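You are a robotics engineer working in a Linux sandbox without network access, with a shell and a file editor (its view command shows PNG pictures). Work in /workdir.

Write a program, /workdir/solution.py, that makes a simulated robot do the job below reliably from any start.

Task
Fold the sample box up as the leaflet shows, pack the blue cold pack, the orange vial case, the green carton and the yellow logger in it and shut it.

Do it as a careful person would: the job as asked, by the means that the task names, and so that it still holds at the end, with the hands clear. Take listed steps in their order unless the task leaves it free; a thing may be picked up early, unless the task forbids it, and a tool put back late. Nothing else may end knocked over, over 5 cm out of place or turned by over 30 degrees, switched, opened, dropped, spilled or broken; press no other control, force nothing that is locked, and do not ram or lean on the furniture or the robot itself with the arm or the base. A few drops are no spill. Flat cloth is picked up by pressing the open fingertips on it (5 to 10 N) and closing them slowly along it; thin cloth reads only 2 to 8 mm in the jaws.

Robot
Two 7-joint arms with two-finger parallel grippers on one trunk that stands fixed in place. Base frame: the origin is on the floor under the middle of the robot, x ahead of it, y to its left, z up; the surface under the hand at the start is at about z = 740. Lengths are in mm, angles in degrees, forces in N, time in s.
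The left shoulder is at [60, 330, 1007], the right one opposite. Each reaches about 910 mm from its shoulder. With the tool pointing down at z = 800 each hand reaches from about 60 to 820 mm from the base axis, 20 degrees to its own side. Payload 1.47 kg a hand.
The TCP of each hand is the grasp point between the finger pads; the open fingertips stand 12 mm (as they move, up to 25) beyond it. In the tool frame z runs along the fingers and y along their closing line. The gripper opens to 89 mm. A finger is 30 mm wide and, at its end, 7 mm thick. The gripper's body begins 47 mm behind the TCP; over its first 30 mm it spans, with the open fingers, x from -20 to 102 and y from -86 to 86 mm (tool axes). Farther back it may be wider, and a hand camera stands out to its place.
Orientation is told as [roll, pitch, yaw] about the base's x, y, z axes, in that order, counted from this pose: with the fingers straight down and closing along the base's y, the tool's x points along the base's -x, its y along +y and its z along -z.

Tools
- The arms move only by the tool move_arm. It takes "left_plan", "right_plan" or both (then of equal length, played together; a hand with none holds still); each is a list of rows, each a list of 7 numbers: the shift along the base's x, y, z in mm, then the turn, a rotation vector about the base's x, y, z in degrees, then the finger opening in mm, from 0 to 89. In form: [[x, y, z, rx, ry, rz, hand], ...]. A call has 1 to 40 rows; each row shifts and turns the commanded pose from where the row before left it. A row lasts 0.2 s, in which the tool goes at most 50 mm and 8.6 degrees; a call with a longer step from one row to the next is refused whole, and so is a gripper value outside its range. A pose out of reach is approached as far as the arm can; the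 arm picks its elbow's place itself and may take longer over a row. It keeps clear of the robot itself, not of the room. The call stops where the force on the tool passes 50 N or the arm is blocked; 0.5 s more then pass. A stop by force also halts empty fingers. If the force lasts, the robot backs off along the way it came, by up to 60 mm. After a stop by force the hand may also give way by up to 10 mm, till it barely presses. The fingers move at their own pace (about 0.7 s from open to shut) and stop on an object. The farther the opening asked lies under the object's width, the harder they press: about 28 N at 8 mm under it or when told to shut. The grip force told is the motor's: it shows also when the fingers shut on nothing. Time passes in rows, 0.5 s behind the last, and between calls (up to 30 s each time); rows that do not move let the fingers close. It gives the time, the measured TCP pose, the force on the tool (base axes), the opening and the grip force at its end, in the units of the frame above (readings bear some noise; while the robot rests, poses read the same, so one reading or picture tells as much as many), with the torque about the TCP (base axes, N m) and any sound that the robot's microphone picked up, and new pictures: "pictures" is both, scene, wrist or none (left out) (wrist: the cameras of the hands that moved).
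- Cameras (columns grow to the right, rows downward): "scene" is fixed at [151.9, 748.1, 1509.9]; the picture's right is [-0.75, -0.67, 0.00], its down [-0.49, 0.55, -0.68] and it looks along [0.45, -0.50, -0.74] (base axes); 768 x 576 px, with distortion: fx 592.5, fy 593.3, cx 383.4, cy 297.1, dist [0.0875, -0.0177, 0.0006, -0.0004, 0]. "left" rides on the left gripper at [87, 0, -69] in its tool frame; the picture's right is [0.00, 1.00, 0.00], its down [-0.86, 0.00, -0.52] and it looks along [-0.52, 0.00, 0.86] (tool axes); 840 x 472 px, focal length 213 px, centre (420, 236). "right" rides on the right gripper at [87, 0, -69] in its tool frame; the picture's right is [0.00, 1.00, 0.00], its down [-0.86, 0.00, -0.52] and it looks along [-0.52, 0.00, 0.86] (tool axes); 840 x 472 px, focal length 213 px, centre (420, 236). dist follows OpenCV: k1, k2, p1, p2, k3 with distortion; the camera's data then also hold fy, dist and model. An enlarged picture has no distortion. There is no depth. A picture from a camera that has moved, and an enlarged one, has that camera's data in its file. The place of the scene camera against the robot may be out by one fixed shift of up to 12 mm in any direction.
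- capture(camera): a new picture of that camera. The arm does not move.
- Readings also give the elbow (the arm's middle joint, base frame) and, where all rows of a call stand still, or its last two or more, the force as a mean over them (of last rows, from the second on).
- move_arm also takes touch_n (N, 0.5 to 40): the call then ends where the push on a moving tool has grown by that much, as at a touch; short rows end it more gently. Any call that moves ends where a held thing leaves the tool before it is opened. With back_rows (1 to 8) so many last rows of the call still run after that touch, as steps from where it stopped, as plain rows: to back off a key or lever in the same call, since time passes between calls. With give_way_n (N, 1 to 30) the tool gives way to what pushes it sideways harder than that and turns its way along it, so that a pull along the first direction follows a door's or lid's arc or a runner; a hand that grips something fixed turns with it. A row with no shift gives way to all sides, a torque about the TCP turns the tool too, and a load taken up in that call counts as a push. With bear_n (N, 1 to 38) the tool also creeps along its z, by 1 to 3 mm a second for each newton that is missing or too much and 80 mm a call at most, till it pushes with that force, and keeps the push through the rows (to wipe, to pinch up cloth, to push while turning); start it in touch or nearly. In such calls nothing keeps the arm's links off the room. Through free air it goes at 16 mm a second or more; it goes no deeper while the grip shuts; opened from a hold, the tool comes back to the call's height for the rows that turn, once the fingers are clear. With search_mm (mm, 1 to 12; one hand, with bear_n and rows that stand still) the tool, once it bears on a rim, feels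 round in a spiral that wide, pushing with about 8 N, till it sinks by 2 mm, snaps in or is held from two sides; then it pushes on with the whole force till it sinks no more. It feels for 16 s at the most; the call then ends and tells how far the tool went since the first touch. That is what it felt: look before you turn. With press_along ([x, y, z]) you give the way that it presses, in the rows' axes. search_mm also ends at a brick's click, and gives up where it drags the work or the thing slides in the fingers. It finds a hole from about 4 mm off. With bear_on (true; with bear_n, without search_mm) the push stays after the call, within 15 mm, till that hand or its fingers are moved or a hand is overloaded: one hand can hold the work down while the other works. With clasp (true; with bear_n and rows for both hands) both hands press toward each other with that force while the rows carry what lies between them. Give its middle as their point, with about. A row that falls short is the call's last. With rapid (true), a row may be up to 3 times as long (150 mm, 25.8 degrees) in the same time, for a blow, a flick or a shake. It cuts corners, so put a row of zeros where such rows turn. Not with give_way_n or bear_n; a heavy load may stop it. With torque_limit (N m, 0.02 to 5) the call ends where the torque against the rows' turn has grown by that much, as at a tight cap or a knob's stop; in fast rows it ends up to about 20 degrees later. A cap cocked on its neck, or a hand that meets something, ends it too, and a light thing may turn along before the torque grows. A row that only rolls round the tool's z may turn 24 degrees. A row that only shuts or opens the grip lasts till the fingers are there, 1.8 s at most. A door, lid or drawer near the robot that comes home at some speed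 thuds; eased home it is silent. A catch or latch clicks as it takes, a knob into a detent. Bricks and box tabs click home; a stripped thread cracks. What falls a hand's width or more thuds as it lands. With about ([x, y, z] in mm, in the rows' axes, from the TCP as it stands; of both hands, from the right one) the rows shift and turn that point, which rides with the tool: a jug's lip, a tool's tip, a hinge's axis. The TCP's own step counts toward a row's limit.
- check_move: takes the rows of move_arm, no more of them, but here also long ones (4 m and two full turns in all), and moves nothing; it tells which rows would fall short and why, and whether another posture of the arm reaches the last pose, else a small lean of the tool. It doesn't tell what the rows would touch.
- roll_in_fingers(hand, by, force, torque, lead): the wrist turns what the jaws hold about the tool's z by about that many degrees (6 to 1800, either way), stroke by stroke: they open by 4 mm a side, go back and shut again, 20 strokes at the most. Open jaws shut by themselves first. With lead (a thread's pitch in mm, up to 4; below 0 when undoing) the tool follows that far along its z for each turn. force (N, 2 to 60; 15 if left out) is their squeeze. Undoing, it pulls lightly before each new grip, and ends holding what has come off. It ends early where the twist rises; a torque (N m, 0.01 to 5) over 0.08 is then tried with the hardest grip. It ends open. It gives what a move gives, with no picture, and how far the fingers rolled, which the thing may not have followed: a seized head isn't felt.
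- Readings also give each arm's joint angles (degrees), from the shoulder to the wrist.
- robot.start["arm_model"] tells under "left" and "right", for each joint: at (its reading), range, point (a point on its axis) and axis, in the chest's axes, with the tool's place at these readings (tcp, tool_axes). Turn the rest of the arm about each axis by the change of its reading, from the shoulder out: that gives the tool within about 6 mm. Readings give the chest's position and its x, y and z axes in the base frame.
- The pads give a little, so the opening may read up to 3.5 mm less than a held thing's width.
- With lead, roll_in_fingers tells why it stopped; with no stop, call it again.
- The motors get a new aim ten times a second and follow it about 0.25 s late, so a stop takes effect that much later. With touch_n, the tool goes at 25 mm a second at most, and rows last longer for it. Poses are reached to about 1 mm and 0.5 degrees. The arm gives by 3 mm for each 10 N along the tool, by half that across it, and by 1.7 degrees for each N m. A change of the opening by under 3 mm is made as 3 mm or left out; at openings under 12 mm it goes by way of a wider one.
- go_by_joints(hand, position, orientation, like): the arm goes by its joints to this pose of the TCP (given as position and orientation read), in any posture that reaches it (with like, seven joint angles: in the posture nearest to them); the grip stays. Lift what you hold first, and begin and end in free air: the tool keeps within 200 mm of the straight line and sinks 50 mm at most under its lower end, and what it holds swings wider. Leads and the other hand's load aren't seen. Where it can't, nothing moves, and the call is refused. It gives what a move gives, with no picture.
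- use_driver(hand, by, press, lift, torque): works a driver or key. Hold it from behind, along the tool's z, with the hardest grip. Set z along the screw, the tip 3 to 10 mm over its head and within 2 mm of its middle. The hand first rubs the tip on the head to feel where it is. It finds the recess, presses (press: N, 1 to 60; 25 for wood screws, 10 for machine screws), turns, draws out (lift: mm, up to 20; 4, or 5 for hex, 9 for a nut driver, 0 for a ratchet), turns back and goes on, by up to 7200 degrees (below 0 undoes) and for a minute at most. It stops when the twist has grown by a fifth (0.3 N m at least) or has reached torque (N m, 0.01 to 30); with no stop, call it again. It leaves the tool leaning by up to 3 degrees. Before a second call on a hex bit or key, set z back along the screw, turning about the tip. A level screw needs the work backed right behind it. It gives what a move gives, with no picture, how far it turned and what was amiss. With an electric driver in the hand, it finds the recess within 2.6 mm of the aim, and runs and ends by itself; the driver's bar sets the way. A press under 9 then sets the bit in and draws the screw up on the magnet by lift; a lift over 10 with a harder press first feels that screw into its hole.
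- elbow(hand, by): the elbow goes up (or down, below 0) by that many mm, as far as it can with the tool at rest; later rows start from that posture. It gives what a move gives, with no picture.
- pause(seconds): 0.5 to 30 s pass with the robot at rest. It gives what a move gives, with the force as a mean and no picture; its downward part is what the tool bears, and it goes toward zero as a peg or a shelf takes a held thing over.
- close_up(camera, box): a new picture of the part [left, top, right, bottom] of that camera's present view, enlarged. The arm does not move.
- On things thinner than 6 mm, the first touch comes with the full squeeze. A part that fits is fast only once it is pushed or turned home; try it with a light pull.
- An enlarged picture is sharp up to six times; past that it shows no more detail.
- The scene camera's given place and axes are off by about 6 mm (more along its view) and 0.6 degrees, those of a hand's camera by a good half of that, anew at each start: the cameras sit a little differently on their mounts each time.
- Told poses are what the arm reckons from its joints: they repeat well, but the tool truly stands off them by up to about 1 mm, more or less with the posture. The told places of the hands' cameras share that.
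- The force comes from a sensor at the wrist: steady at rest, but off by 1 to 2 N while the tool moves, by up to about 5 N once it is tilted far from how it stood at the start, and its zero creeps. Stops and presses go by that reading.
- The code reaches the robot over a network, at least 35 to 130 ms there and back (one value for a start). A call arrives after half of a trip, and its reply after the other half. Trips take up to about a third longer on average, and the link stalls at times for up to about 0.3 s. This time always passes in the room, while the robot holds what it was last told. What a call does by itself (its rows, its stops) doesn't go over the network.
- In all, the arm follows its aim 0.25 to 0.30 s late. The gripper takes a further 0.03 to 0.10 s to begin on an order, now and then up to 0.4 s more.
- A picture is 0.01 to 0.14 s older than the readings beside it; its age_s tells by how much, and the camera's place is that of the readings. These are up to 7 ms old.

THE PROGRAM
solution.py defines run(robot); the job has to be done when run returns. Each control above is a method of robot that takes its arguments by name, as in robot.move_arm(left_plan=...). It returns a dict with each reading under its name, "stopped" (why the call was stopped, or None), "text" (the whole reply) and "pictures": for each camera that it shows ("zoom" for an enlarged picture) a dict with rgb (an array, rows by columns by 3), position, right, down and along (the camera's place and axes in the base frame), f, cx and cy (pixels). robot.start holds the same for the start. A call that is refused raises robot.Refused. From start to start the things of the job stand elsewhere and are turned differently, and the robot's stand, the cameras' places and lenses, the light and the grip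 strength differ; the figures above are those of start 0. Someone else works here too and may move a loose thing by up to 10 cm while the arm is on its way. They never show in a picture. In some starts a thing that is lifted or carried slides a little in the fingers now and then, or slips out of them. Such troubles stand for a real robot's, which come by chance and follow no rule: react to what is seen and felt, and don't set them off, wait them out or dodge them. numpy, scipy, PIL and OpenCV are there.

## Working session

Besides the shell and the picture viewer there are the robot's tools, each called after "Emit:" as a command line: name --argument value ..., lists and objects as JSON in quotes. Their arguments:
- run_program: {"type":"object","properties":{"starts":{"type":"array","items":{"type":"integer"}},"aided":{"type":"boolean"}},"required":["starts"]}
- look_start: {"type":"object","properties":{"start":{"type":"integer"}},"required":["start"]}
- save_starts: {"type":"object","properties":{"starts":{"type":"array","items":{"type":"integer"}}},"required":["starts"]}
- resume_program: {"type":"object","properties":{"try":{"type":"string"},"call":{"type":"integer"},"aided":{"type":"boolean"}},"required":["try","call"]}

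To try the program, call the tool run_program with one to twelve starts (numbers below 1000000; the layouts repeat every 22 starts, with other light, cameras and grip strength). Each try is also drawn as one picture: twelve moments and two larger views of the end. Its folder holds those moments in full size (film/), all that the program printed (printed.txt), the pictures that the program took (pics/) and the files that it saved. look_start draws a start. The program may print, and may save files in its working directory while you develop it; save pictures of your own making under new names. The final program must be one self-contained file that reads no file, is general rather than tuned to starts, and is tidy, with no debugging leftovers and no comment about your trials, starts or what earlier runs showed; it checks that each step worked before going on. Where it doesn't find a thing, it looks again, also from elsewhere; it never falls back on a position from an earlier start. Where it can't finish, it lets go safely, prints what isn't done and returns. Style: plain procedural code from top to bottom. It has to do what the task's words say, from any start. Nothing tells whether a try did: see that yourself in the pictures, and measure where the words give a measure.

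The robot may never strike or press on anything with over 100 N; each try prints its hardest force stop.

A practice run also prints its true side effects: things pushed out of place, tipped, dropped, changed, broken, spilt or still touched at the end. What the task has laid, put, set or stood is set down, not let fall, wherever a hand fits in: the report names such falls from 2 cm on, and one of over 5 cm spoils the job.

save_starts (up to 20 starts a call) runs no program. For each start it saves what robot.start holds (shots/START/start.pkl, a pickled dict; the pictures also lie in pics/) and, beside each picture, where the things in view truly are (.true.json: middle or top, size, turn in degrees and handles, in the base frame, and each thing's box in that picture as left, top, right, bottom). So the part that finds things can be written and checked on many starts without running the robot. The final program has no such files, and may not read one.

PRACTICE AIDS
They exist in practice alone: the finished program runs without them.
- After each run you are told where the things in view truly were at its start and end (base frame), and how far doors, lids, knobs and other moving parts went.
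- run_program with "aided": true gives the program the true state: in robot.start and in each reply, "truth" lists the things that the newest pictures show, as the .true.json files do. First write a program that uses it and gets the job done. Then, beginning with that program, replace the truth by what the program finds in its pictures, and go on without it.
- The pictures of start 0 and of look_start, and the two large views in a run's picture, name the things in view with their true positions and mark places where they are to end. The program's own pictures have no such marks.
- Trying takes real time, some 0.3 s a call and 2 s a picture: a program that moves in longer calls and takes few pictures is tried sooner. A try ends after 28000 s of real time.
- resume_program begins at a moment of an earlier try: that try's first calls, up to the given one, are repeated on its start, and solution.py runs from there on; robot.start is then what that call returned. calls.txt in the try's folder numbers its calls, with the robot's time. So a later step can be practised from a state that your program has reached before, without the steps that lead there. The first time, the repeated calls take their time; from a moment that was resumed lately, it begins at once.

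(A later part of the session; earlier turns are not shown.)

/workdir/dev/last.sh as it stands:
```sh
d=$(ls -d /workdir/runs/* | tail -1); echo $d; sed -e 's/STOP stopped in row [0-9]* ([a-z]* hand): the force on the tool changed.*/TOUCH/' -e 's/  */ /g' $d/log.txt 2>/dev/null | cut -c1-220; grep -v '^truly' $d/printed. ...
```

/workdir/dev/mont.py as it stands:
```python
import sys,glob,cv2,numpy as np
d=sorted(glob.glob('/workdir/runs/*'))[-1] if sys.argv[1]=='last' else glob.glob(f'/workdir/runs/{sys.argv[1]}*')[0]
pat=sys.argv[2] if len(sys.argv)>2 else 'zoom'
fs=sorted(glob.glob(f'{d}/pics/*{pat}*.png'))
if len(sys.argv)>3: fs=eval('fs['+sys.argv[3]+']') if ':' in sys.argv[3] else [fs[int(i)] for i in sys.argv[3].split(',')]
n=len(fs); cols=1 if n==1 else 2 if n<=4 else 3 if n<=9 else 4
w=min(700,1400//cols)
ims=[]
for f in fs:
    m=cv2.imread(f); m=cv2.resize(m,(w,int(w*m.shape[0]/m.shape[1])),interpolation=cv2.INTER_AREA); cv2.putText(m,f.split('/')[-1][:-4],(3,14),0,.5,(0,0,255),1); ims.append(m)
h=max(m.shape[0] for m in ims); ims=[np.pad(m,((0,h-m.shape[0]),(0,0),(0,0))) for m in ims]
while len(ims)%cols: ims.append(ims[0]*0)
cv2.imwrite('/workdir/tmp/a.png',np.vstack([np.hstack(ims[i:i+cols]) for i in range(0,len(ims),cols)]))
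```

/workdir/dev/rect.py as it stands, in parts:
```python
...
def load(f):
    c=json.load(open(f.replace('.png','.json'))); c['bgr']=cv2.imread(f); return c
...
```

Emit:
resume_program --try "023_start2" --call 103 --aided true

```text
start 2: the program ran to its end; ended at 243 s after 14 calls; force stops 0; side effects: sendout is still touched; picture: runs/024_start2/film.png
truly, at the start (base frame, mm): sample box middle [575.0, 99.0, 741.0], turned 14.0 degrees; blue cold pack middle [610.0, -240.0, 750.0], turned -127.0 degrees; sample box inside top [575.0, 101.0, 743.0], turned 14.0 degrees; orange vial case middle [466.0, -117.0, 751.0], turned 153.0 degrees; green carton middle [722.0, -162.0, 751.0], turned -172.0 degrees; yellow logger middle [777.0, -251.0, 749.0], turned -8.0 degrees; sample box left back ear middle [425.0, 173.0, 741.0], turned to 0.0 degrees (shut 90.0, open 0.0); sample box left side middle [451.0, 69.0, 741.0], turned to 0.0 degrees (shut 90.0, open 0.0); sample box back wall middle [550.0, 204.0, 741.0], turned to -0.0 degrees (shut 90.0, open 0.0); sample box left lid wing middle [410.0, 280.0, 741.0], turned to 0.0 degrees (shut 90.0, open 0.0); sample box lid middle [525.0, 304.0, 741.0], turned to -0.0 degrees (shut 90.0, open 0.0); sample box left front ear middle [477.0, -36.0, 741.0], turned to -0.0 degrees (shut 90.0, open 0.0); sample box front wall middle [601.0, -6.0, 741.0], turned to -0.0 degrees (shut 90.0, open 0.0); sample box wall top middle [609.0, -35.0, 741.0], turned to -0.0 degrees (shut 90.0, open 0.0); sample box right back ear middle [674.0, 234.0, 741.0], turned to 0.0 degrees (shut 90.0, open 0.0); sample box lid flap middle [501.0, 400.0, 741.0], turned to 0.0 degrees (shut 90.0, open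 0.0)
truly, at the end (base frame, mm): sample box middle [510.0, 173.0, 741.0], turned 0.0 degrees; blue cold pack middle [610.0, -240.0, 750.0], turned -127.0 degrees; sample box inside top [510.0, 175.0, 743.0], turned 0.0 degrees; orange vial case middle [466.0, -117.0, 751.0], turned 153.0 degrees; green carton middle [722.0, -162.0, 751.0], turned -172.0 degrees; yellow logger middle [777.0, -251.0, 749.0], turned -8.0 degrees; sample box back wall middle [510.0, 281.0, 741.0], turned to 0.0 degrees (shut 90.0, open 0.0); sample box wall top middle [509.0, 95.0, 795.0], turned to 76.4 degrees (shut 90.0, open 0.0); sample box left back ear middle [438.0, 251.0, 768.0], turned to 92.2 degrees (shut 90.0, open 0.0); sample box right back ear middle [583.0, 250.0, 769.0], turned to 91.2 degrees (shut 90.0, open 0.0); sample box inner wall middle [509.0, 98.0, 770.0], turned to 102.6 degrees (shut 90.0, open 0.0); sample box front wall middle [509.0, 91.0, 768.0], turned to 89.6 degrees (shut 90.0, open 0.0); sample box left side middle [408.0, 174.0, 768.0], turned to 90.3 degrees (shut 90.0, open 0.0); sample box left front ear middle [437.0, 95.0, 768.0], turned to 89.6 degrees (shut 90.0, open 0.0); sample box right front ear middle [582.0, 94.0, 769.0], turned to 89.6 degrees (shut 90.0, open 0.0); sample box right side middle [612.0, 172.0, 768.0], turned to 88.6 degrees (shut 90.0, open 0.0)
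truly, parts that move: sample box left back ear turns from 90 (shut) to 0 (open) degrees: 0 at the start, -48.5 to 160.5 on the way, 92.2 at the end; sample box left side turns from 90 (shut) to 0 (open) degrees: 0 at the start, 0 to 151.9 on the way, 90.3 at the end; sample box back wall turns from 90 (shut) to 0 (open) degrees: -0 at the start, -0 to 0.6 on the way, 0 at the end; sample box left lid wing turns from 90 (shut) to 0 (open) degrees: 0 at the start, 0 to 0 on the way, 0 at the end; sample box lid turns from 90 (shut) to 0 (open) degrees: -0 at the start, -0 to 0.2 on the way, -0 at the end; sample box left front ear turns from 90 (shut) to 0 (open) degrees: -0 at the start, -48.6 to 159.3 on the way, 89.6 at the end; sample box front wall turns from 90 (shut) to 0 (open) degrees: -0 at the start, -0 to 90.6 on the way, 89.6 at the end; sample box wall top turns from 90 (shut) to 0 (open) degrees: -0 at the start, -0.7 to 97.9 on the way, 76.4 at the end
```

```bash
cd /workdir; sh dev/last.sh | sed -e 's/Lbear=9[0-9] //; s/Rbear=9[0-9] //'; python3 dev/mont.py last zoom
```

```text
/workdir/runs/024_start2
#2 t230 roll r tip[ 1.3 -83.2 19.6] F[ 1.2 -3.1 8.2] g30 fwall=90 inner=51 Lfear=92 Lside=90 Rfear=92 Rside=90 wall top=98 box(510,174,0 y0 t0) 
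 grip 4.4
#3 t232 roll r tip[ 0.8 -83.3 12.1] F[ 1.3 -0.4 -0.3] g27 fwall=90 inner=60 Lfear=91 Lside=90 Rfear=91 Rside=90 wall top=98 box(510,174,0 y0 t0) STOP stopped in row 4 (right hand): the held thing left t
 grip 4.1
#4 t233 roll r tip[ 0.5 -84. 12. ] F[2.4 1.7 0.1] g24 fwall=89 inner=65 Lfear=90 Lside=90 Rfear=90 Rside=90 wall top=96 box(510,174,0 y0 t0) 
 grip 14.6
#5 t234 roll r tip[ 0.6 -83.9 13.5] F[2.2 1.6 0.1] g21 bwall=1 fwall=89 inner=81 Lfear=90 Lside=90 Rfear=90 Rside=90 wall top=84 box(510,174,1 y0 t1) 
 grip 22.9
#6 t236 roll r tip[ -0.3 -84.4 12.7] F[1.6 1.8 1.7] g10 fwall=90 inner=109 Lfear=90 Lside=90 Rfear=90 Rside=88 wall top=71 box(510,173,0 y0 t0) 
 grip 22.6
#7 t238 roll r tip[ -0.3 -84.2 12.6] F[1.4 0.4 2.5] g9 fwall=90 inner=109 Lfear=90 Lside=90 Rfear=90 Rside=88 wall top=71 box(510,173,0 y0 t0) 
 grip 22.2
#8 t239 roll r tip[ -0.3 -84.4 11.9] F[ 4.7 5.2 -1.2] g13 fwall=90 inner=108 Lfear=90 Lside=90 Rfear=90 Rside=88 wall top=70 box(510,173,0 y0 t0) 
 grip 27.7
#13 t242 rolled fwall=90 inner=103 Lfear=90 Lside=90 Rfear=90 Rside=89 wall top=76 box(510,173,0 y0 t0) 
```

```bash
cd /workdir && ls && ls dev
```

```text
dev
pics
runs
shots
solution.py
start0
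tmp
dbg.py
e.py
geo.py
last.sh
lib0.py
mk.sh
mont.py
p1_core.py
p3_steps.py
rect.py
```

```bash
cd /workdir && cat dev/p1_core.py && cat dev/p3_steps.py && cat dev/dbg.py && cat dev/e.py && cat dev/mk.sh dev/last.sh
```

```text
"""Fold the sample box, pack its four things and shut it.

Box frame: u across the blank, v toward the lid, z up from the table; origin in the middle of the base.
A pose is (x, y, z, yaw, lean_x, lean_y, opening); the lean tells where the wrist stands off the vertical.
"""
from types import SimpleNamespace

import cv2
import numpy as np
from scipy.optimize import least_squares
from scipy.spatial.transform import Rotation

DOWN = np.diag([-1.0, 1.0, -1.0])
SIDE = {"left": 1, "right": -1}
SHOULDER = {"left": np.array([60.0, 330.0]), "right": np.array([60.0, -330.0])}

state = SimpleNamespace(robot=None, now={}, aim={}, table=740.0, edge=None, box=None, done=[])


class Failed(Exception):
    """A step could not be done."""


# ---------------------------------------------------------------- geometry

def turn(x, y, z):
    return Rotation.from_rotvec([x, y, z], degrees=True).as_matrix()


def unit(angle):
    return np.array([np.cos(np.radians(angle)), np.sin(np.radians(angle))])


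def heading(vector):
    return np.degrees(np.arctan2(vector[1], vector[0]))


def wrap(angle, period=360):
    return (angle + period / 2) % period - period / 2


def axes(pose):
    return turn(-pose[5], pose[4], 0) @ turn(0, 0, pose[3]) @ DOWN


def tip_length(opening):
    return np.interp(opening, [0, 20, 45, 60, 70, 89], [25, 25, 23, 20.5, 18, 12])


def tip_pose(point, yaw, opening, lean=(0, 0), finger=None):
    """Pose with the fingertips' middle at point, or the pad edge of the finger lying toward `finger`."""
    pose = np.array([0, 0, 0, yaw, *lean, opening], float)
    tool = axes(pose)
    across = 0 if finger is None else np.sign(tool[:2, 1] @ finger) * opening / 2
    pose[:3] = point - tool @ [0, across, tip_length(opening)]
    return pose


def box_axes():
    return turn(0, 0, state.box[2])


def box_point(u, v, z):
    return np.array([*state.box[:2], state.table]) + box_axes() @ [u, v, z]


def box_pose(point, yaw, opening, lean=(0, 0), finger=None):
    """tip_pose with everything given in the box frame."""
    flat = box_axes()[:2, :2]
    return tip_pose(box_point(*point), yaw + state.box[2], opening, flat @ lean,
                    None if finger is None else flat @ finger)


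def shifted(pose, x=0.0, y=0.0, z=0.0):
    return pose + [x, y, z, 0, 0, 0, 0]


def opened(pose, opening):
    return np.array([*pose[:6], opening])


# ---------------------------------------------------------------- moving

def note(reply):
    state.now.update(reply)
    return reply


def measured(hand):
    """The hand's pose as read; its yaw is counted on as the wrist is wound."""
    position = np.array(state.now[hand + "_position"])
    tool = Rotation.from_euler("xyz", state.now[hand + "_orientation"], degrees=True).as_matrix()
    lean = np.degrees(np.arccos(min(1, tool[2, 2]))) * unit(heading(tool[:2, 2]))
    yaw = heading((turn(lean[1], -lean[0], 0) @ tool)[:2, 0])
    wound = SIDE[hand] * (state.now[hand + "_joint angles"][6] + 180) + heading(position[:2] - SHOULDER[hand])
    opening = state.aim[hand][6] if hand in state.aim else round(state.now[hand + "_grip_width"])
    return np.array([*position, wound + wrap(yaw - wound), *lean, opening])


def force(hand):
    return np.array(state.now[hand + "_ft_force"])


def move(hand, *poses, step=45.0, loaded=False, still=0, **options):
    """Go through the poses; returns why the arm stopped early, if it did.

    With loaded, the way starts at the last aim, so that a push is kept up.
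    """
    last = state.aim[hand] if loaded else measured(hand)
    rows = []
    for pose in poses:
        change = pose - last
        swing = abs(change[3]) + np.hypot(*change[4:6])
        count = int(max(1, np.ceil(np.linalg.norm(change[:3]) / step), np.ceil(swing / 8)))
        for goal in np.linspace(last, pose, count + 1)[1:]:
            spin = Rotation.from_matrix(axes(goal) @ axes(last).T).as_rotvec(degrees=True)
            rows.append([*map(float, goal[:3] - last[:3]), *map(float, spin), float(pose[6])])
            last = goal
    rows += [[0.0] * 6 + [float(last[6])]] * still
    state.aim[hand] = last
    for first in range(0, len(rows), 40):
        reply = note(state.robot.move_arm(**{hand + "_plan": rows[first:first + 40]}, **options))
        if reply["stopped"]:
            state.aim[hand] = measured(hand)
            return reply["stopped"]
    return None


def touch(hand, way, newtons=2.0, step=1.5):
    """Creep along way until the tool meets something; tells whether it did."""
    return move(hand, shifted(measured(hand), *way), step=step, touch_n=newtons) is not None


def grip(hand, opening, loaded=False):
    move(hand, opened(state.aim[hand] if loaded else measured(hand), opening), loaded=loaded)


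def rise(hand, height):
    pose = measured(hand)
    if pose[2] < state.table + height:
        move(hand, shifted(pose, z=state.table + height - pose[2]))


def travel(hand, pose, height=110.0):
    """Go up, over and down to the pose."""
    start = measured(hand)
    top = max(state.table + height, min(start[2], pose[2]))
    way = [shifted(start, z=top - start[2])] if start[2] < top else []
    way += [shifted(pose, z=top - pose[2])] if pose[2] < top else []
    if move(hand, *way, pose):
        raise Failed("the %s arm was stopped on its way" % hand)


def unfold_arm(hand, pose):
    """Bring the arm to a pose in free air, elbow up and in line with the hand."""
    bearing = heading(pose[:2] - SHOULDER[hand])
    like = [-SIDE[hand] * bearing, 20, 0, 100, 0, 60, SIDE[hand] * (pose[3] - bearing) - 180]
    orientation = Rotation.from_matrix(axes(pose) @ DOWN).as_euler("xyz", degrees=True)
    note(state.robot.go_by_joints(hand=hand, position=pose[:3].tolist(), orientation=orientation.tolist(),
                                  like=[float(angle) for angle in like]))
    state.aim[hand] = measured(hand)


def wait(seconds):
    note(state.robot.pause(seconds=seconds))

# ---------------------------------------------------------------- folding

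ACROSS, ALONG = np.array([1.0, 0.0]), np.array([0.0, 1.0])
CAMERA_OUT = {"left": 270, "right": -270}
OTHER = {"left": "right", "right": "left"}
PRESS = dict(bear_n=34, bear_on=True, press_along=[0, 0, -1])
GIVE = 0.6  # mm that a fingertip yields sideways for each newton


def hold(hand, v, lean=25, opening=50):
    """Press the card on the table with both fingertips, leaning away from the other hand."""
    travel(hand, box_pose((0, v, 22), CAMERA_OUT[hand], opening, lean * SIDE[hand] * ALONG), height=130)
    if not touch(hand, (0, 0, -24), 4):
        raise Failed("the card was not felt under the holding hand")
    state.unloaded = force(hand)
    move(hand, still=5, **PRESS)


def brace(hand, push):
    """Let the holding hand lean against a coming sideways push (base axes, N)."""
    missing = push[:2] - (force(hand) - state.unloaded)[:2]
    move(hand, shifted(state.aim[hand], *(-0.7 * missing)), loaded=True, step=2.5, still=2, **PRESS)


def flap(name, crease, inward, length, yaw, neck=0.0):
    """A panel to fold; a neck is a strip between two creases that fold alike."""
    return SimpleNamespace(name=name, crease=np.array(crease, float), inward=np.array(inward, float),
                           length=length, yaw=yaw, neck=neck)


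def flap_pose(part, out, z, opening, tilt):
    """Pose with the working pad's edge `out` mm outside the crease and z above the table."""
    return box_pose((*(part.crease - out * part.inward), z), part.yaw, opening, -tilt * part.inward, -part.inward)


def flap_contact(part, angle):
    """Where the pad's edge stands (out, z) to hold the flap at that angle."""
    cos, sin = unit(angle)
    out, z = part.neck * unit(angle / 2)
    below = np.interp(angle, [45, 90], [10, 14])
    if angle <= 90:
        return out + part.length * cos + 1.5 * sin - 1.5, max(1.0, z + part.length * sin - below)
    radius = part.length - below
    return out + radius * cos + 1.5 * sin, z + 1.5 + radius * sin - 1.5 * cos


def pry(hand, part):
    """Lift a flat flap by the pad's friction on its edge, far enough for it to stay off the table."""
    length = part.neck + part.length
    for attempt in range(6):
        squeeze = 12.0 + attempt
        inward = box_axes() @ [*part.inward, 0]
        brace(OTHER[hand], 5 * inward)
        travel(hand, flap_pose(part, length + 6, 90, 89, 3), height=100)
        look_at_box(hand)
        move(hand, flap_pose(part, length + 6, 6, 89, 3))
        touch(hand, (0, 0, -10), 3)
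        low = max(measured(hand)[2], flap_pose(part, 0, 0.4 + 0.4 * (attempt % 3), 89, 3)[2])
        way = [flap_pose(part, out, 0, 89, 3) for out in (length + 6, length, length - 5)]
        for pose, z in zip(way, (low, low, low - 1)):
            pose[2] = z
        free = force(hand)
        move(hand, *way, step=3, still=3)
        push = (free - force(hand)) @ inward
        show('edge', hand, -part.inward)
        if push < 2:
            continue
        start, radius = shifted(state.aim[hand], *(GIVE * (squeeze - push) * inward)), length - GIVE * squeeze
        arc = [shifted(start, *(radius * (1 - cos) * inward + [0, 0, (radius + 3) * sin]))
               for cos, sin in map(unit, np.linspace(0, 44, 9))]
        move(hand, arc[0], *arc, loaded=True, still=3)
        show('top', hand, -part.inward)
        push = (free - force(hand)) @ inward
        move(hand, shifted(state.aim[hand], *(-34 * inward)), loaded=True, step=12)
        if push > 2:
            return
    raise Failed("the %s would not come off the table" % part.name)


def fold_over(hand, part, angle, seconds, press=0.0):
    """Push a flap that stands off the table over to the angle and keep it there, so that the crease sets."""
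    angles = np.linspace(10, angle, int(angle / 6))
    way = [flap_pose(part, *flap_contact(part, a), 60 if a < 70 else 30, 5) for a in angles]
    outside = part.neck + part.length + 8
    move(hand, flap_pose(part, outside, 30, 60, 5), flap_pose(part, outside, 1.5, 60, 5),
         *way, shifted(way[-1], z=-press), still=2)
    show('over', hand, -part.inward)
    wait(seconds)
    back = [pose for pose, a in zip(way, angles) if a >= 0.5 * angle][::-2]
    move(hand, *back, shifted(back[-1], z=60), loaded=True)


def raise_side(sign):
    part = flap("side wall", (101.5 * sign, 25), -sign * ACROSS, 52.8, 270)
    pry("left", part)
    fold_over("left", part, 163, 10)
    look_at_box("left")
    show('side done', 'left')


def carry_box(hand, *places):
    """Slide the box, held by a wall, through the places (x, y, yaw)."""
    start, was = measured(hand), state.box
    way = []
    for place in places:
        for x, y, yaw in np.linspace(state.box, place, 2 + int(abs(place[2] - state.box[2]) / 4))[1:]:
            offset = turn(0, 0, yaw - was[2])[:2, :2] @ (start[:2] - was[:2])
            way.append(np.array([*(offset + [x, y]), start[2] + 1.5, start[3] + yaw - was[2], 0, 0, 0]))
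        state.box = np.array(place, float)
    if move(hand, *way, step=20):
        raise Failed("the box met something while it was slid")


def fold_ear(hand, sign, gap=20.0, seconds=3):
    """Sweep an ear round its crease with the inner finger, then squeeze it toward its wall.

    The left hand does the back ears and the right hand the front ears.
    """
    end = SIDE[hand]

    def pose(u, v, opening, z=14.0):
        return box_pose((sign * u, end * v, z), CAMERA_OUT[hand], opening, 15 * end * ALONG, -sign * ACROSS)

    way = []
    for fold in np.linspace(0, 120, 11):
        cos, sin = unit(fold)
        u = 102.5 - 34 * sin + np.interp(fold, [0, 70, 110], [14, 7, -3])
        way.append(pose(u, 78 + 34 * cos + 15 * sin, max(20, 5 * np.ceil((126 - u) / 5))))
    squeeze = [pose(103 - opening, v, opening) for opening, v in ((32, 58), (gap + 4, 52), (gap, 50))]
    travel(hand, pose(140, 112, 20, 75), height=110)
    move(hand, pose(140, 112, 20), *way, *squeeze, still=2)
    show('ear', hand, -sign * ACROSS)
    wait(seconds)
    clear = pose(70, 98, 60)
    move(hand, way[-1], way[-3], clear, shifted(clear, z=80), loaded=True)


def raise_front_wall():
    part = flap("front wall", (0, -81.5), ALONG, 109.5, -180)
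    pry("right", part)
    fold_over("right", part, 92, 10)


def roll_inner_wall():
    """The leading finger rolls the inner wall over the ears, the other backs the front wall; both press the tabs home."""
    part = flap("front wall", (0, -81.5), ALONG, 109.5, -180)
    outline = np.array([[0, 0], [7, 0], [13, 11]]) @ turn(0, 0, 25)[:2, :2].T

    def leading(crease, angle, radius):
        along, normal = unit(180 - angle), unit(270 - angle)
        v, z = crease + radius * along + (1.5 + np.max(-outline @ normal)) * normal
        return box_pose((0, v, z), -180, 55, -25 * ALONG, ALONG)

    rising = [leading(np.array([-81.5, 1.5]), angle, 92) for angle in np.linspace(35, 90, 8)]
    curling = [leading(np.array([-80.0, 54.5]), angle, 39) for angle in np.linspace(100, 180, 9)]
    behind = shifted(rising[0], *(box_axes() @ [0, -25, 0]))
    travel("right", behind, height=150)
    move("right", *rising)
    snap('right'); show('risen', 'right', ALONG)
    for k in (0, 3, 6):
        move("right", *curling[k:k + 3], loaded=True)
        show('curl', 'right', ALONG)
    zoom((0, -80, 30), 100)
    for z, opening, tilt in ((36, 45, 25), (33, 41, 12), (31, 36, 0), (23, 30, 0), (22, 22, 0), (22, 14, 0), (22, 0, 0)):
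        move("right", flap_pose(part, 1.0 if opening else -3.5, z, opening, tilt), loaded=True, step=4)
        show('roll', 'right', -ALONG)
    zoom((0, -80, 30), 100)


# ================================================================ DEV ONLY
import json
np.set_printoptions(precision=1, suppress=True, linewidth=200)
LOG = open('log.txt', 'w')
def log(*a): print(*a, file=LOG, flush=True)
TR = {}
NC = [0]
SAVED = open('looks.jsonl', 'w')
_note = note
def note(reply):
    NC[0] += 1
    for t in reply.get('truth', []) or []: TR[t['name']] = t
    for l in reply.get('text', '').split('\n'):
        if any(w in l.lower() for w in ('click', 'thud', 'sound', 'crack')): log('    SOUND', NC[0] - 1, l[:150])
    return _note(reply)
def short(n): return n[11:].replace('left ', 'L').replace('right ', 'R').replace('back ', 'b').replace('front ', 'f').replace('lid ', '').replace(' wall', '')
def tang(n): return TR['sample box ' + n]['now']
def tbox():
    b = TR['sample box']; yaw = b['yaw']
    ax = [t['axis'] for n, t in TR.items() if n in [x['name'] for x in state.now.get('truth', [])] and n.endswith(('back wall', 'front wall', 'left side', 'right side'))]
    if ax: yaw += np.mean([wrap(heading(a) - yaw, 90) for a in ax]) * 0.7
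    return np.array([*b['centre'][:2], yaw])
def tipb(h, finger=None):
    p = measured(h); p[6] = state.now[h + '_grip_width']; R = axes(p)
    a = 0 if finger is None else np.sign(R[:2, 1] @ (box_axes()[:2, :2] @ finger)) * p[6] / 2
    return box_axes().T @ (p[:3] + R @ [0, a, tip_length(p[6])] - box_point(0, 0, 0))
def show(tag, h=None, finger=None, J=False):
    fresh = [t for t in state.now.get('truth', [])]
    A = ' '.join(f"{short(t['name'])}={t['now']:.0f}" for t in sorted(fresh, key=lambda t: t['name']) if 'now' in t and abs(t['now']) > 0.5)
    b = [t for t in fresh if t['name'] == 'sample box']
    bb = f"box({b[0]['centre'][0]:.0f},{b[0]['centre'][1]:.0f},{b[0]['centre'][2]-741:.0f} y{b[0]['yaw']:.0f} t{b[0]['tilt']})" if b else ''
    s = ''
    if h: s = f"{h[0]} tip{tipb(h, finger)} F{box_axes().T @ force(h)} g{state.now[h+'_grip_width']:.0f}" + (str(np.array(state.now[h + '_joint angles']).round().astype(int)) if J else '')
    log(f"#{NC[0]-1} t{state.now['t']:.0f}", tag, s, A, bb, ('STOP ' + state.now['stopped'][:70]) if state.now.get('stopped') else '')
def snap(cam):
    r = note(state.robot.capture(camera=cam))
    print(json.dumps(dict(call=NC[0] - 1, cam=cam, truth=r.get('truth'))), file=SAVED, flush=True)
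    return r['pictures'][cam]
SC = []
def zoom(P=(0, 0, 20), r=130):
    if not SC: SC.append(state.robot.start['pictures'].get('scene') or snap('scene'))
    c = SC[0]; d = box_point(*P) - np.array(c['position']); z = d @ c['along']
    x = c['cx'] + c['f'] * (d @ c['right']) / z; y = c['cy'] + c['f'] * (d @ c['down']) / z; w = r * c['f'] / z
    note(state.robot.close_up(camera='scene', box=[int(max(0, x - w * 4 / 3)), int(max(0, y - w)), int(min(768, x + w * 4 / 3)), int(min(576, y + w))]))
def begin(robot):
    state.robot = robot; note(robot.start)
    for h in SIDE: state.aim[h] = measured(h)
    state.unloaded = np.zeros(3)
def look_at_box(hand):
    snap(hand); state.box = tbox()
def run(robot):
    begin(robot); look_at_box('right'); state.box=np.array([510,174.2,0])
    part = flap("front wall", (0, -81.5), ALONG, 109.5, -180)
    for z, opening, tilt in ((18, 29, 0), (12, 26, 0), (12, 20, 0), (12, 14, 0), (12, 0, 0), (14, 0, 0), (14, 0, 8)):
        move("right", flap_pose(part, 1.0 if opening else -3.5, z, opening, tilt), step=4, still=3)
        show('roll', 'right', -ALONG); log('   grip', state.now['right_finger_force'])
    zoom((0, -80, 30), 100)
    grip('right', 40); rise('right', 120); look_at_box('right'); show('rolled'); zoom()
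cd /workdir; cat dev/p1_core.py $(ls dev/p[2-9]_*.py 2>/dev/null) dev/dbg.py dev/e.py > solution.py; python3 -m py_compile solution.py; rm -rf __pycache__
d=$(ls -d /workdir/runs/* | tail -1); echo $d; sed -e 's/STOP stopped in row [0-9]* ([a-z]* hand): the force on the tool changed.*/TOUCH/' -e 's/  */ /g' $d/log.txt 2>/dev/null | cut -c1-220; grep -v '^truly' $d/printed.txt | tail -n 6 | cut -c1-300
```

View /workdir/start0/pics/000_scene.png

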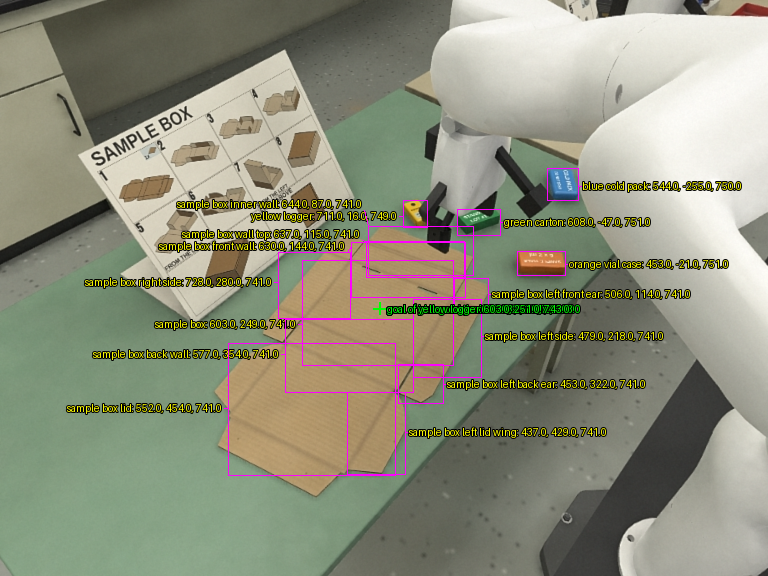

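```bash
cd /workdir && ls runs | tail -5 && tail -15 runs/024_start2/calls.txt | cut -c1-200 && ls runs/024_start2 runs/024_start2/pics && cat runs/024_start2/printed.txt | cut -c1-1500 && cat dev/geo.py dev/rect.py dev/mont.py
```

```text
020_start2
021_start2
022_start2
023_start2
024_start2
103 228.0 s move_arm
104 228.1 s capture
105 230.0 s move_arm
106 231.6 s move_arm
107 233.1 s move_arm
108 234.5 s move_arm
109 236.1 s move_arm
110 237.5 s move_arm
111 239.1 s move_arm
112 239.2 s capture
113 239.4 s close_up
114 241.4 s move_arm
115 242.5 s move_arm
116 242.6 s capture
117 242.7 s close_up
runs/024_start2:
calls.txt
film
film.png
log.txt
looks.jsonl
pics
printed.txt
solution.py

runs/024_start2/pics:
133_right.json
133_right.png
142_scene.json
142_scene.png
143_zoom.json
143_zoom.png
146_right.json
146_right.png
147_zoom.json
147_zoom.png
import numpy as np, pickle
from scipy.spatial.transform import Rotation as Rot
from scipy.spatial import cKDTree
from scipy.optimize import least_squares
R0=np.diag([-1.,1,-1])
def rv(v): return Rot.from_rotvec(np.array(v,float),degrees=True).as_matrix()
def tool(yaw,lean=(0,0)): return rv([-lean[1],lean[0],0])@rv([0,0,yaw])@R0   # lean: where the wrist leans to (deg along x,y)
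def tipz(g): return float(np.interp(g,[0,20,45,60,70,89],[25,25,23,20.5,18,12]))
def boxpts(lo,hi,s=7):
    ax=[np.linspace(a,b,max(2,int((b-a)/s)+1)) for a,b in zip(lo,hi)]
    G=np.stack(np.meshgrid(*ax,indexing='ij'),-1).reshape(-1,3)
    return G[((G==lo)|(G==hi)).any(1)]
def hand(g):
    t=tipz(g); k=np.interp(g,[0,45,89],[52,70,86]); kz=np.interp(g,[0,45,89],[-45,-52,-70]); P=[]
    for s in(1,-1):
        f=[boxpts([-16,g/2,t-11],[16,g/2+7,t],4),boxpts([-16,g/2,t-48],[16,g/2+14,t-11],5),boxpts([-10,k-15,kz-10],[10,k,kz+8]),boxpts([-10,(k+g/2)/2-8,(kz+t-45)/2-5],[10,(k+g/2)/2+12,(kz+t-45)/2+10])]
        P+=[x*[1,s,1] for x in f]
    P+=[boxpts([-28,-52,-90],[28,52,-47]),boxpts([-37,-52,-155],[37,52,-90]),boxpts([-58,-25,-120],[-30,25,-82]),boxpts([74,-15,-98],[106,15,-65]),boxpts([35,-6,-128],[80,6,-90])]
    a=np.linspace(0,6.28,30)
    P+=[np.stack([47*np.cos(a),47*np.sin(a),z+0*a],1) for z in range(-290,-150,10)]
    return np.vstack(P)
def place(g,q,p,R): return (hand(g)-np.array(q,float))@R.T+np.array(p,float)
def dist(A,B): return cKDTree(A).query(B)[0].min()
M=pickle.load(open('/workdir/shots/0/start.pkl','rb'))['arm_model']
def fk(h,J):
    m=M[h]; R=np.eye(3); t=np.zeros(3); pts=[]
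    for i in range(7):
        a=np.array(m['axis'][i]);p=np.array(m['point'][i]); pts.append(R@p+t+[0,0,1007])
        Ri=rv(a/np.linalg.norm(a)*(J[i]-m['at'][i])); t=R@(p-Ri@p)+t; R=R@Ri
    return R@m['tcp']+t+[0,0,1007],R@np.array(m['tool_axes']).T,np.array(pts)
def ik(h,p,R,yaw):
    s=1 if h=='left' else -1; az=np.degrees(np.arctan2(p[1]-330*s,p[0]-60))
    J0=np.array([-s*az,20,0,100,0,60,(s*(yaw-az))%360-180])
    lo,hi=np.array(M[h]['range']).T
    def f(J):
        a,B,_=fk(h,J); return np.r_[a-p,Rot.from_matrix(B@R.T).as_rotvec()*300,0.02*J[2]]
    r=least_squares(f,np.clip(J0,lo+1,hi-1),bounds=(lo,hi)); return r.x.round(),np.linalg.norm(r.fun[:6]).round(1)
import numpy as np,cv2,json
def load(f):
    c=json.load(open(f.replace('.png','.json'))); c['bgr']=cv2.imread(f); return c
def proj(c,P):
    d=P-np.array(c['position']); x=d@np.array(c['right']);y=d@np.array(c['down']);z=d@np.array(c['along'])
    x=x/z;y=y/z
    if 'dist' in c:
        k1,k2,p1,p2,k3=c['dist'];r=x*x+y*y;g=1+k1*r+k2*r*r+k3*r**3
        x,y=x*g+2*p1*x*y+p2*(r+2*x*x),y*g+p1*(r+2*y*y)+2*p2*x*y
    return np.stack([c['cx']+c['f']*x,c['cy']+c.get('fy',c['f'])*y],-1)
def rect(c,o,a,b,ar,br,s,grid=10):
    A,B=np.meshgrid(np.arange(ar[0],ar[1],1/s),np.arange(br[0],br[1],1/s))
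    uv=proj(c,np.array(o)+A[...,None]*np.array(a)+B[...,None]*np.array(b)).astype(np.float32)
    im=cv2.remap(c['bgr'],uv[...,0],uv[...,1],cv2.INTER_CUBIC)
    ov=im.copy()
    for x in range(int(np.ceil(ar[0]/grid))*grid,ar[1],grid):
        cv2.line(ov,(int((x-ar[0])*s),0),(int((x-ar[0])*s),9999),(0,0,255) if x%50==0 else (255,255,0),1)
    for y in range(int(np.ceil(br[0]/grid))*grid,br[1],grid):
        cv2.line(ov,(0,int((y-br[0])*s)),(9999,int((y-br[0])*s)),(0,0,255) if y%50==0 else (255,255,0),1)
    im=cv2.addWeighted(im,.75,ov,.25,0)
    for x in range(int(np.ceil(ar[0]/50))*50,ar[1],50): cv2.putText(im,str(x),(int((x-ar[0])*s),12),0,.45,(0,0,255),1)
    for y in range(int(np.ceil(br[0]/50))*50,br[1],50): cv2.putText(im,str(y),(0,int((y-br[0])*s)),0,.45,(0,0,255),1)
    return im
import sys,glob,cv2,numpy as np
d=sorted(glob.glob('/workdir/runs/*'))[-1] if sys.argv[1]=='last' else glob.glob(f'/workdir/runs/{sys.argv[1]}*')[0]
pat=sys.argv[2] if len(sys.argv)>2 else 'zoom'
fs=sorted(glob.glob(f'{d}/pics/*{pat}*.png'))
if len(sys.argv)>3: fs=eval('fs['+sys.argv[3]+']') if ':' in sys.argv[3] else [fs[int(i)] for i in sys.argv[3].split(',')]
n=len(fs); cols=1 if n==1 else 2 if n<=4 else 3 if n<=9 else 4
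w=min(700,1400//cols)
ims=[]
for f in fs:
    m=cv2.imread(f); m=cv2.resize(m,(w,int(w*m.shape[0]/m.shape[1])),interpolation=cv2.INTER_AREA); cv2.putText(m,f.split('/')[-1][:-4],(3,14),0,.5,(0,0,255),1); ims.append(m)
h=max(m.shape[0] for m in ims); ims=[np.pad(m,((0,h-m.shape[0]),(0,0),(0,0))) for m in ims]
while len(ims)%cols: ims.append(ims[0]*0)
cv2.imwrite('/workdir/tmp/a.png',np.vstack([np.hstack(ims[i:i+cols]) for i in range(0,len(ims),cols)]))
```

```bash
cd /workdir && ls pics tmp | head -60; grep -v '^$' runs/023_start2/printed.txt | head -5 | cut -c1-2500; python3 -c "
import json
for t in json.load(open('shots/2/pics/000_scene.true.json')): print(t)
" | cut -c1-400
```

```text
pics:

tmp:
a.png
all.png
b.png
leaf_a.png
leaf_b.png
time_s
things
```

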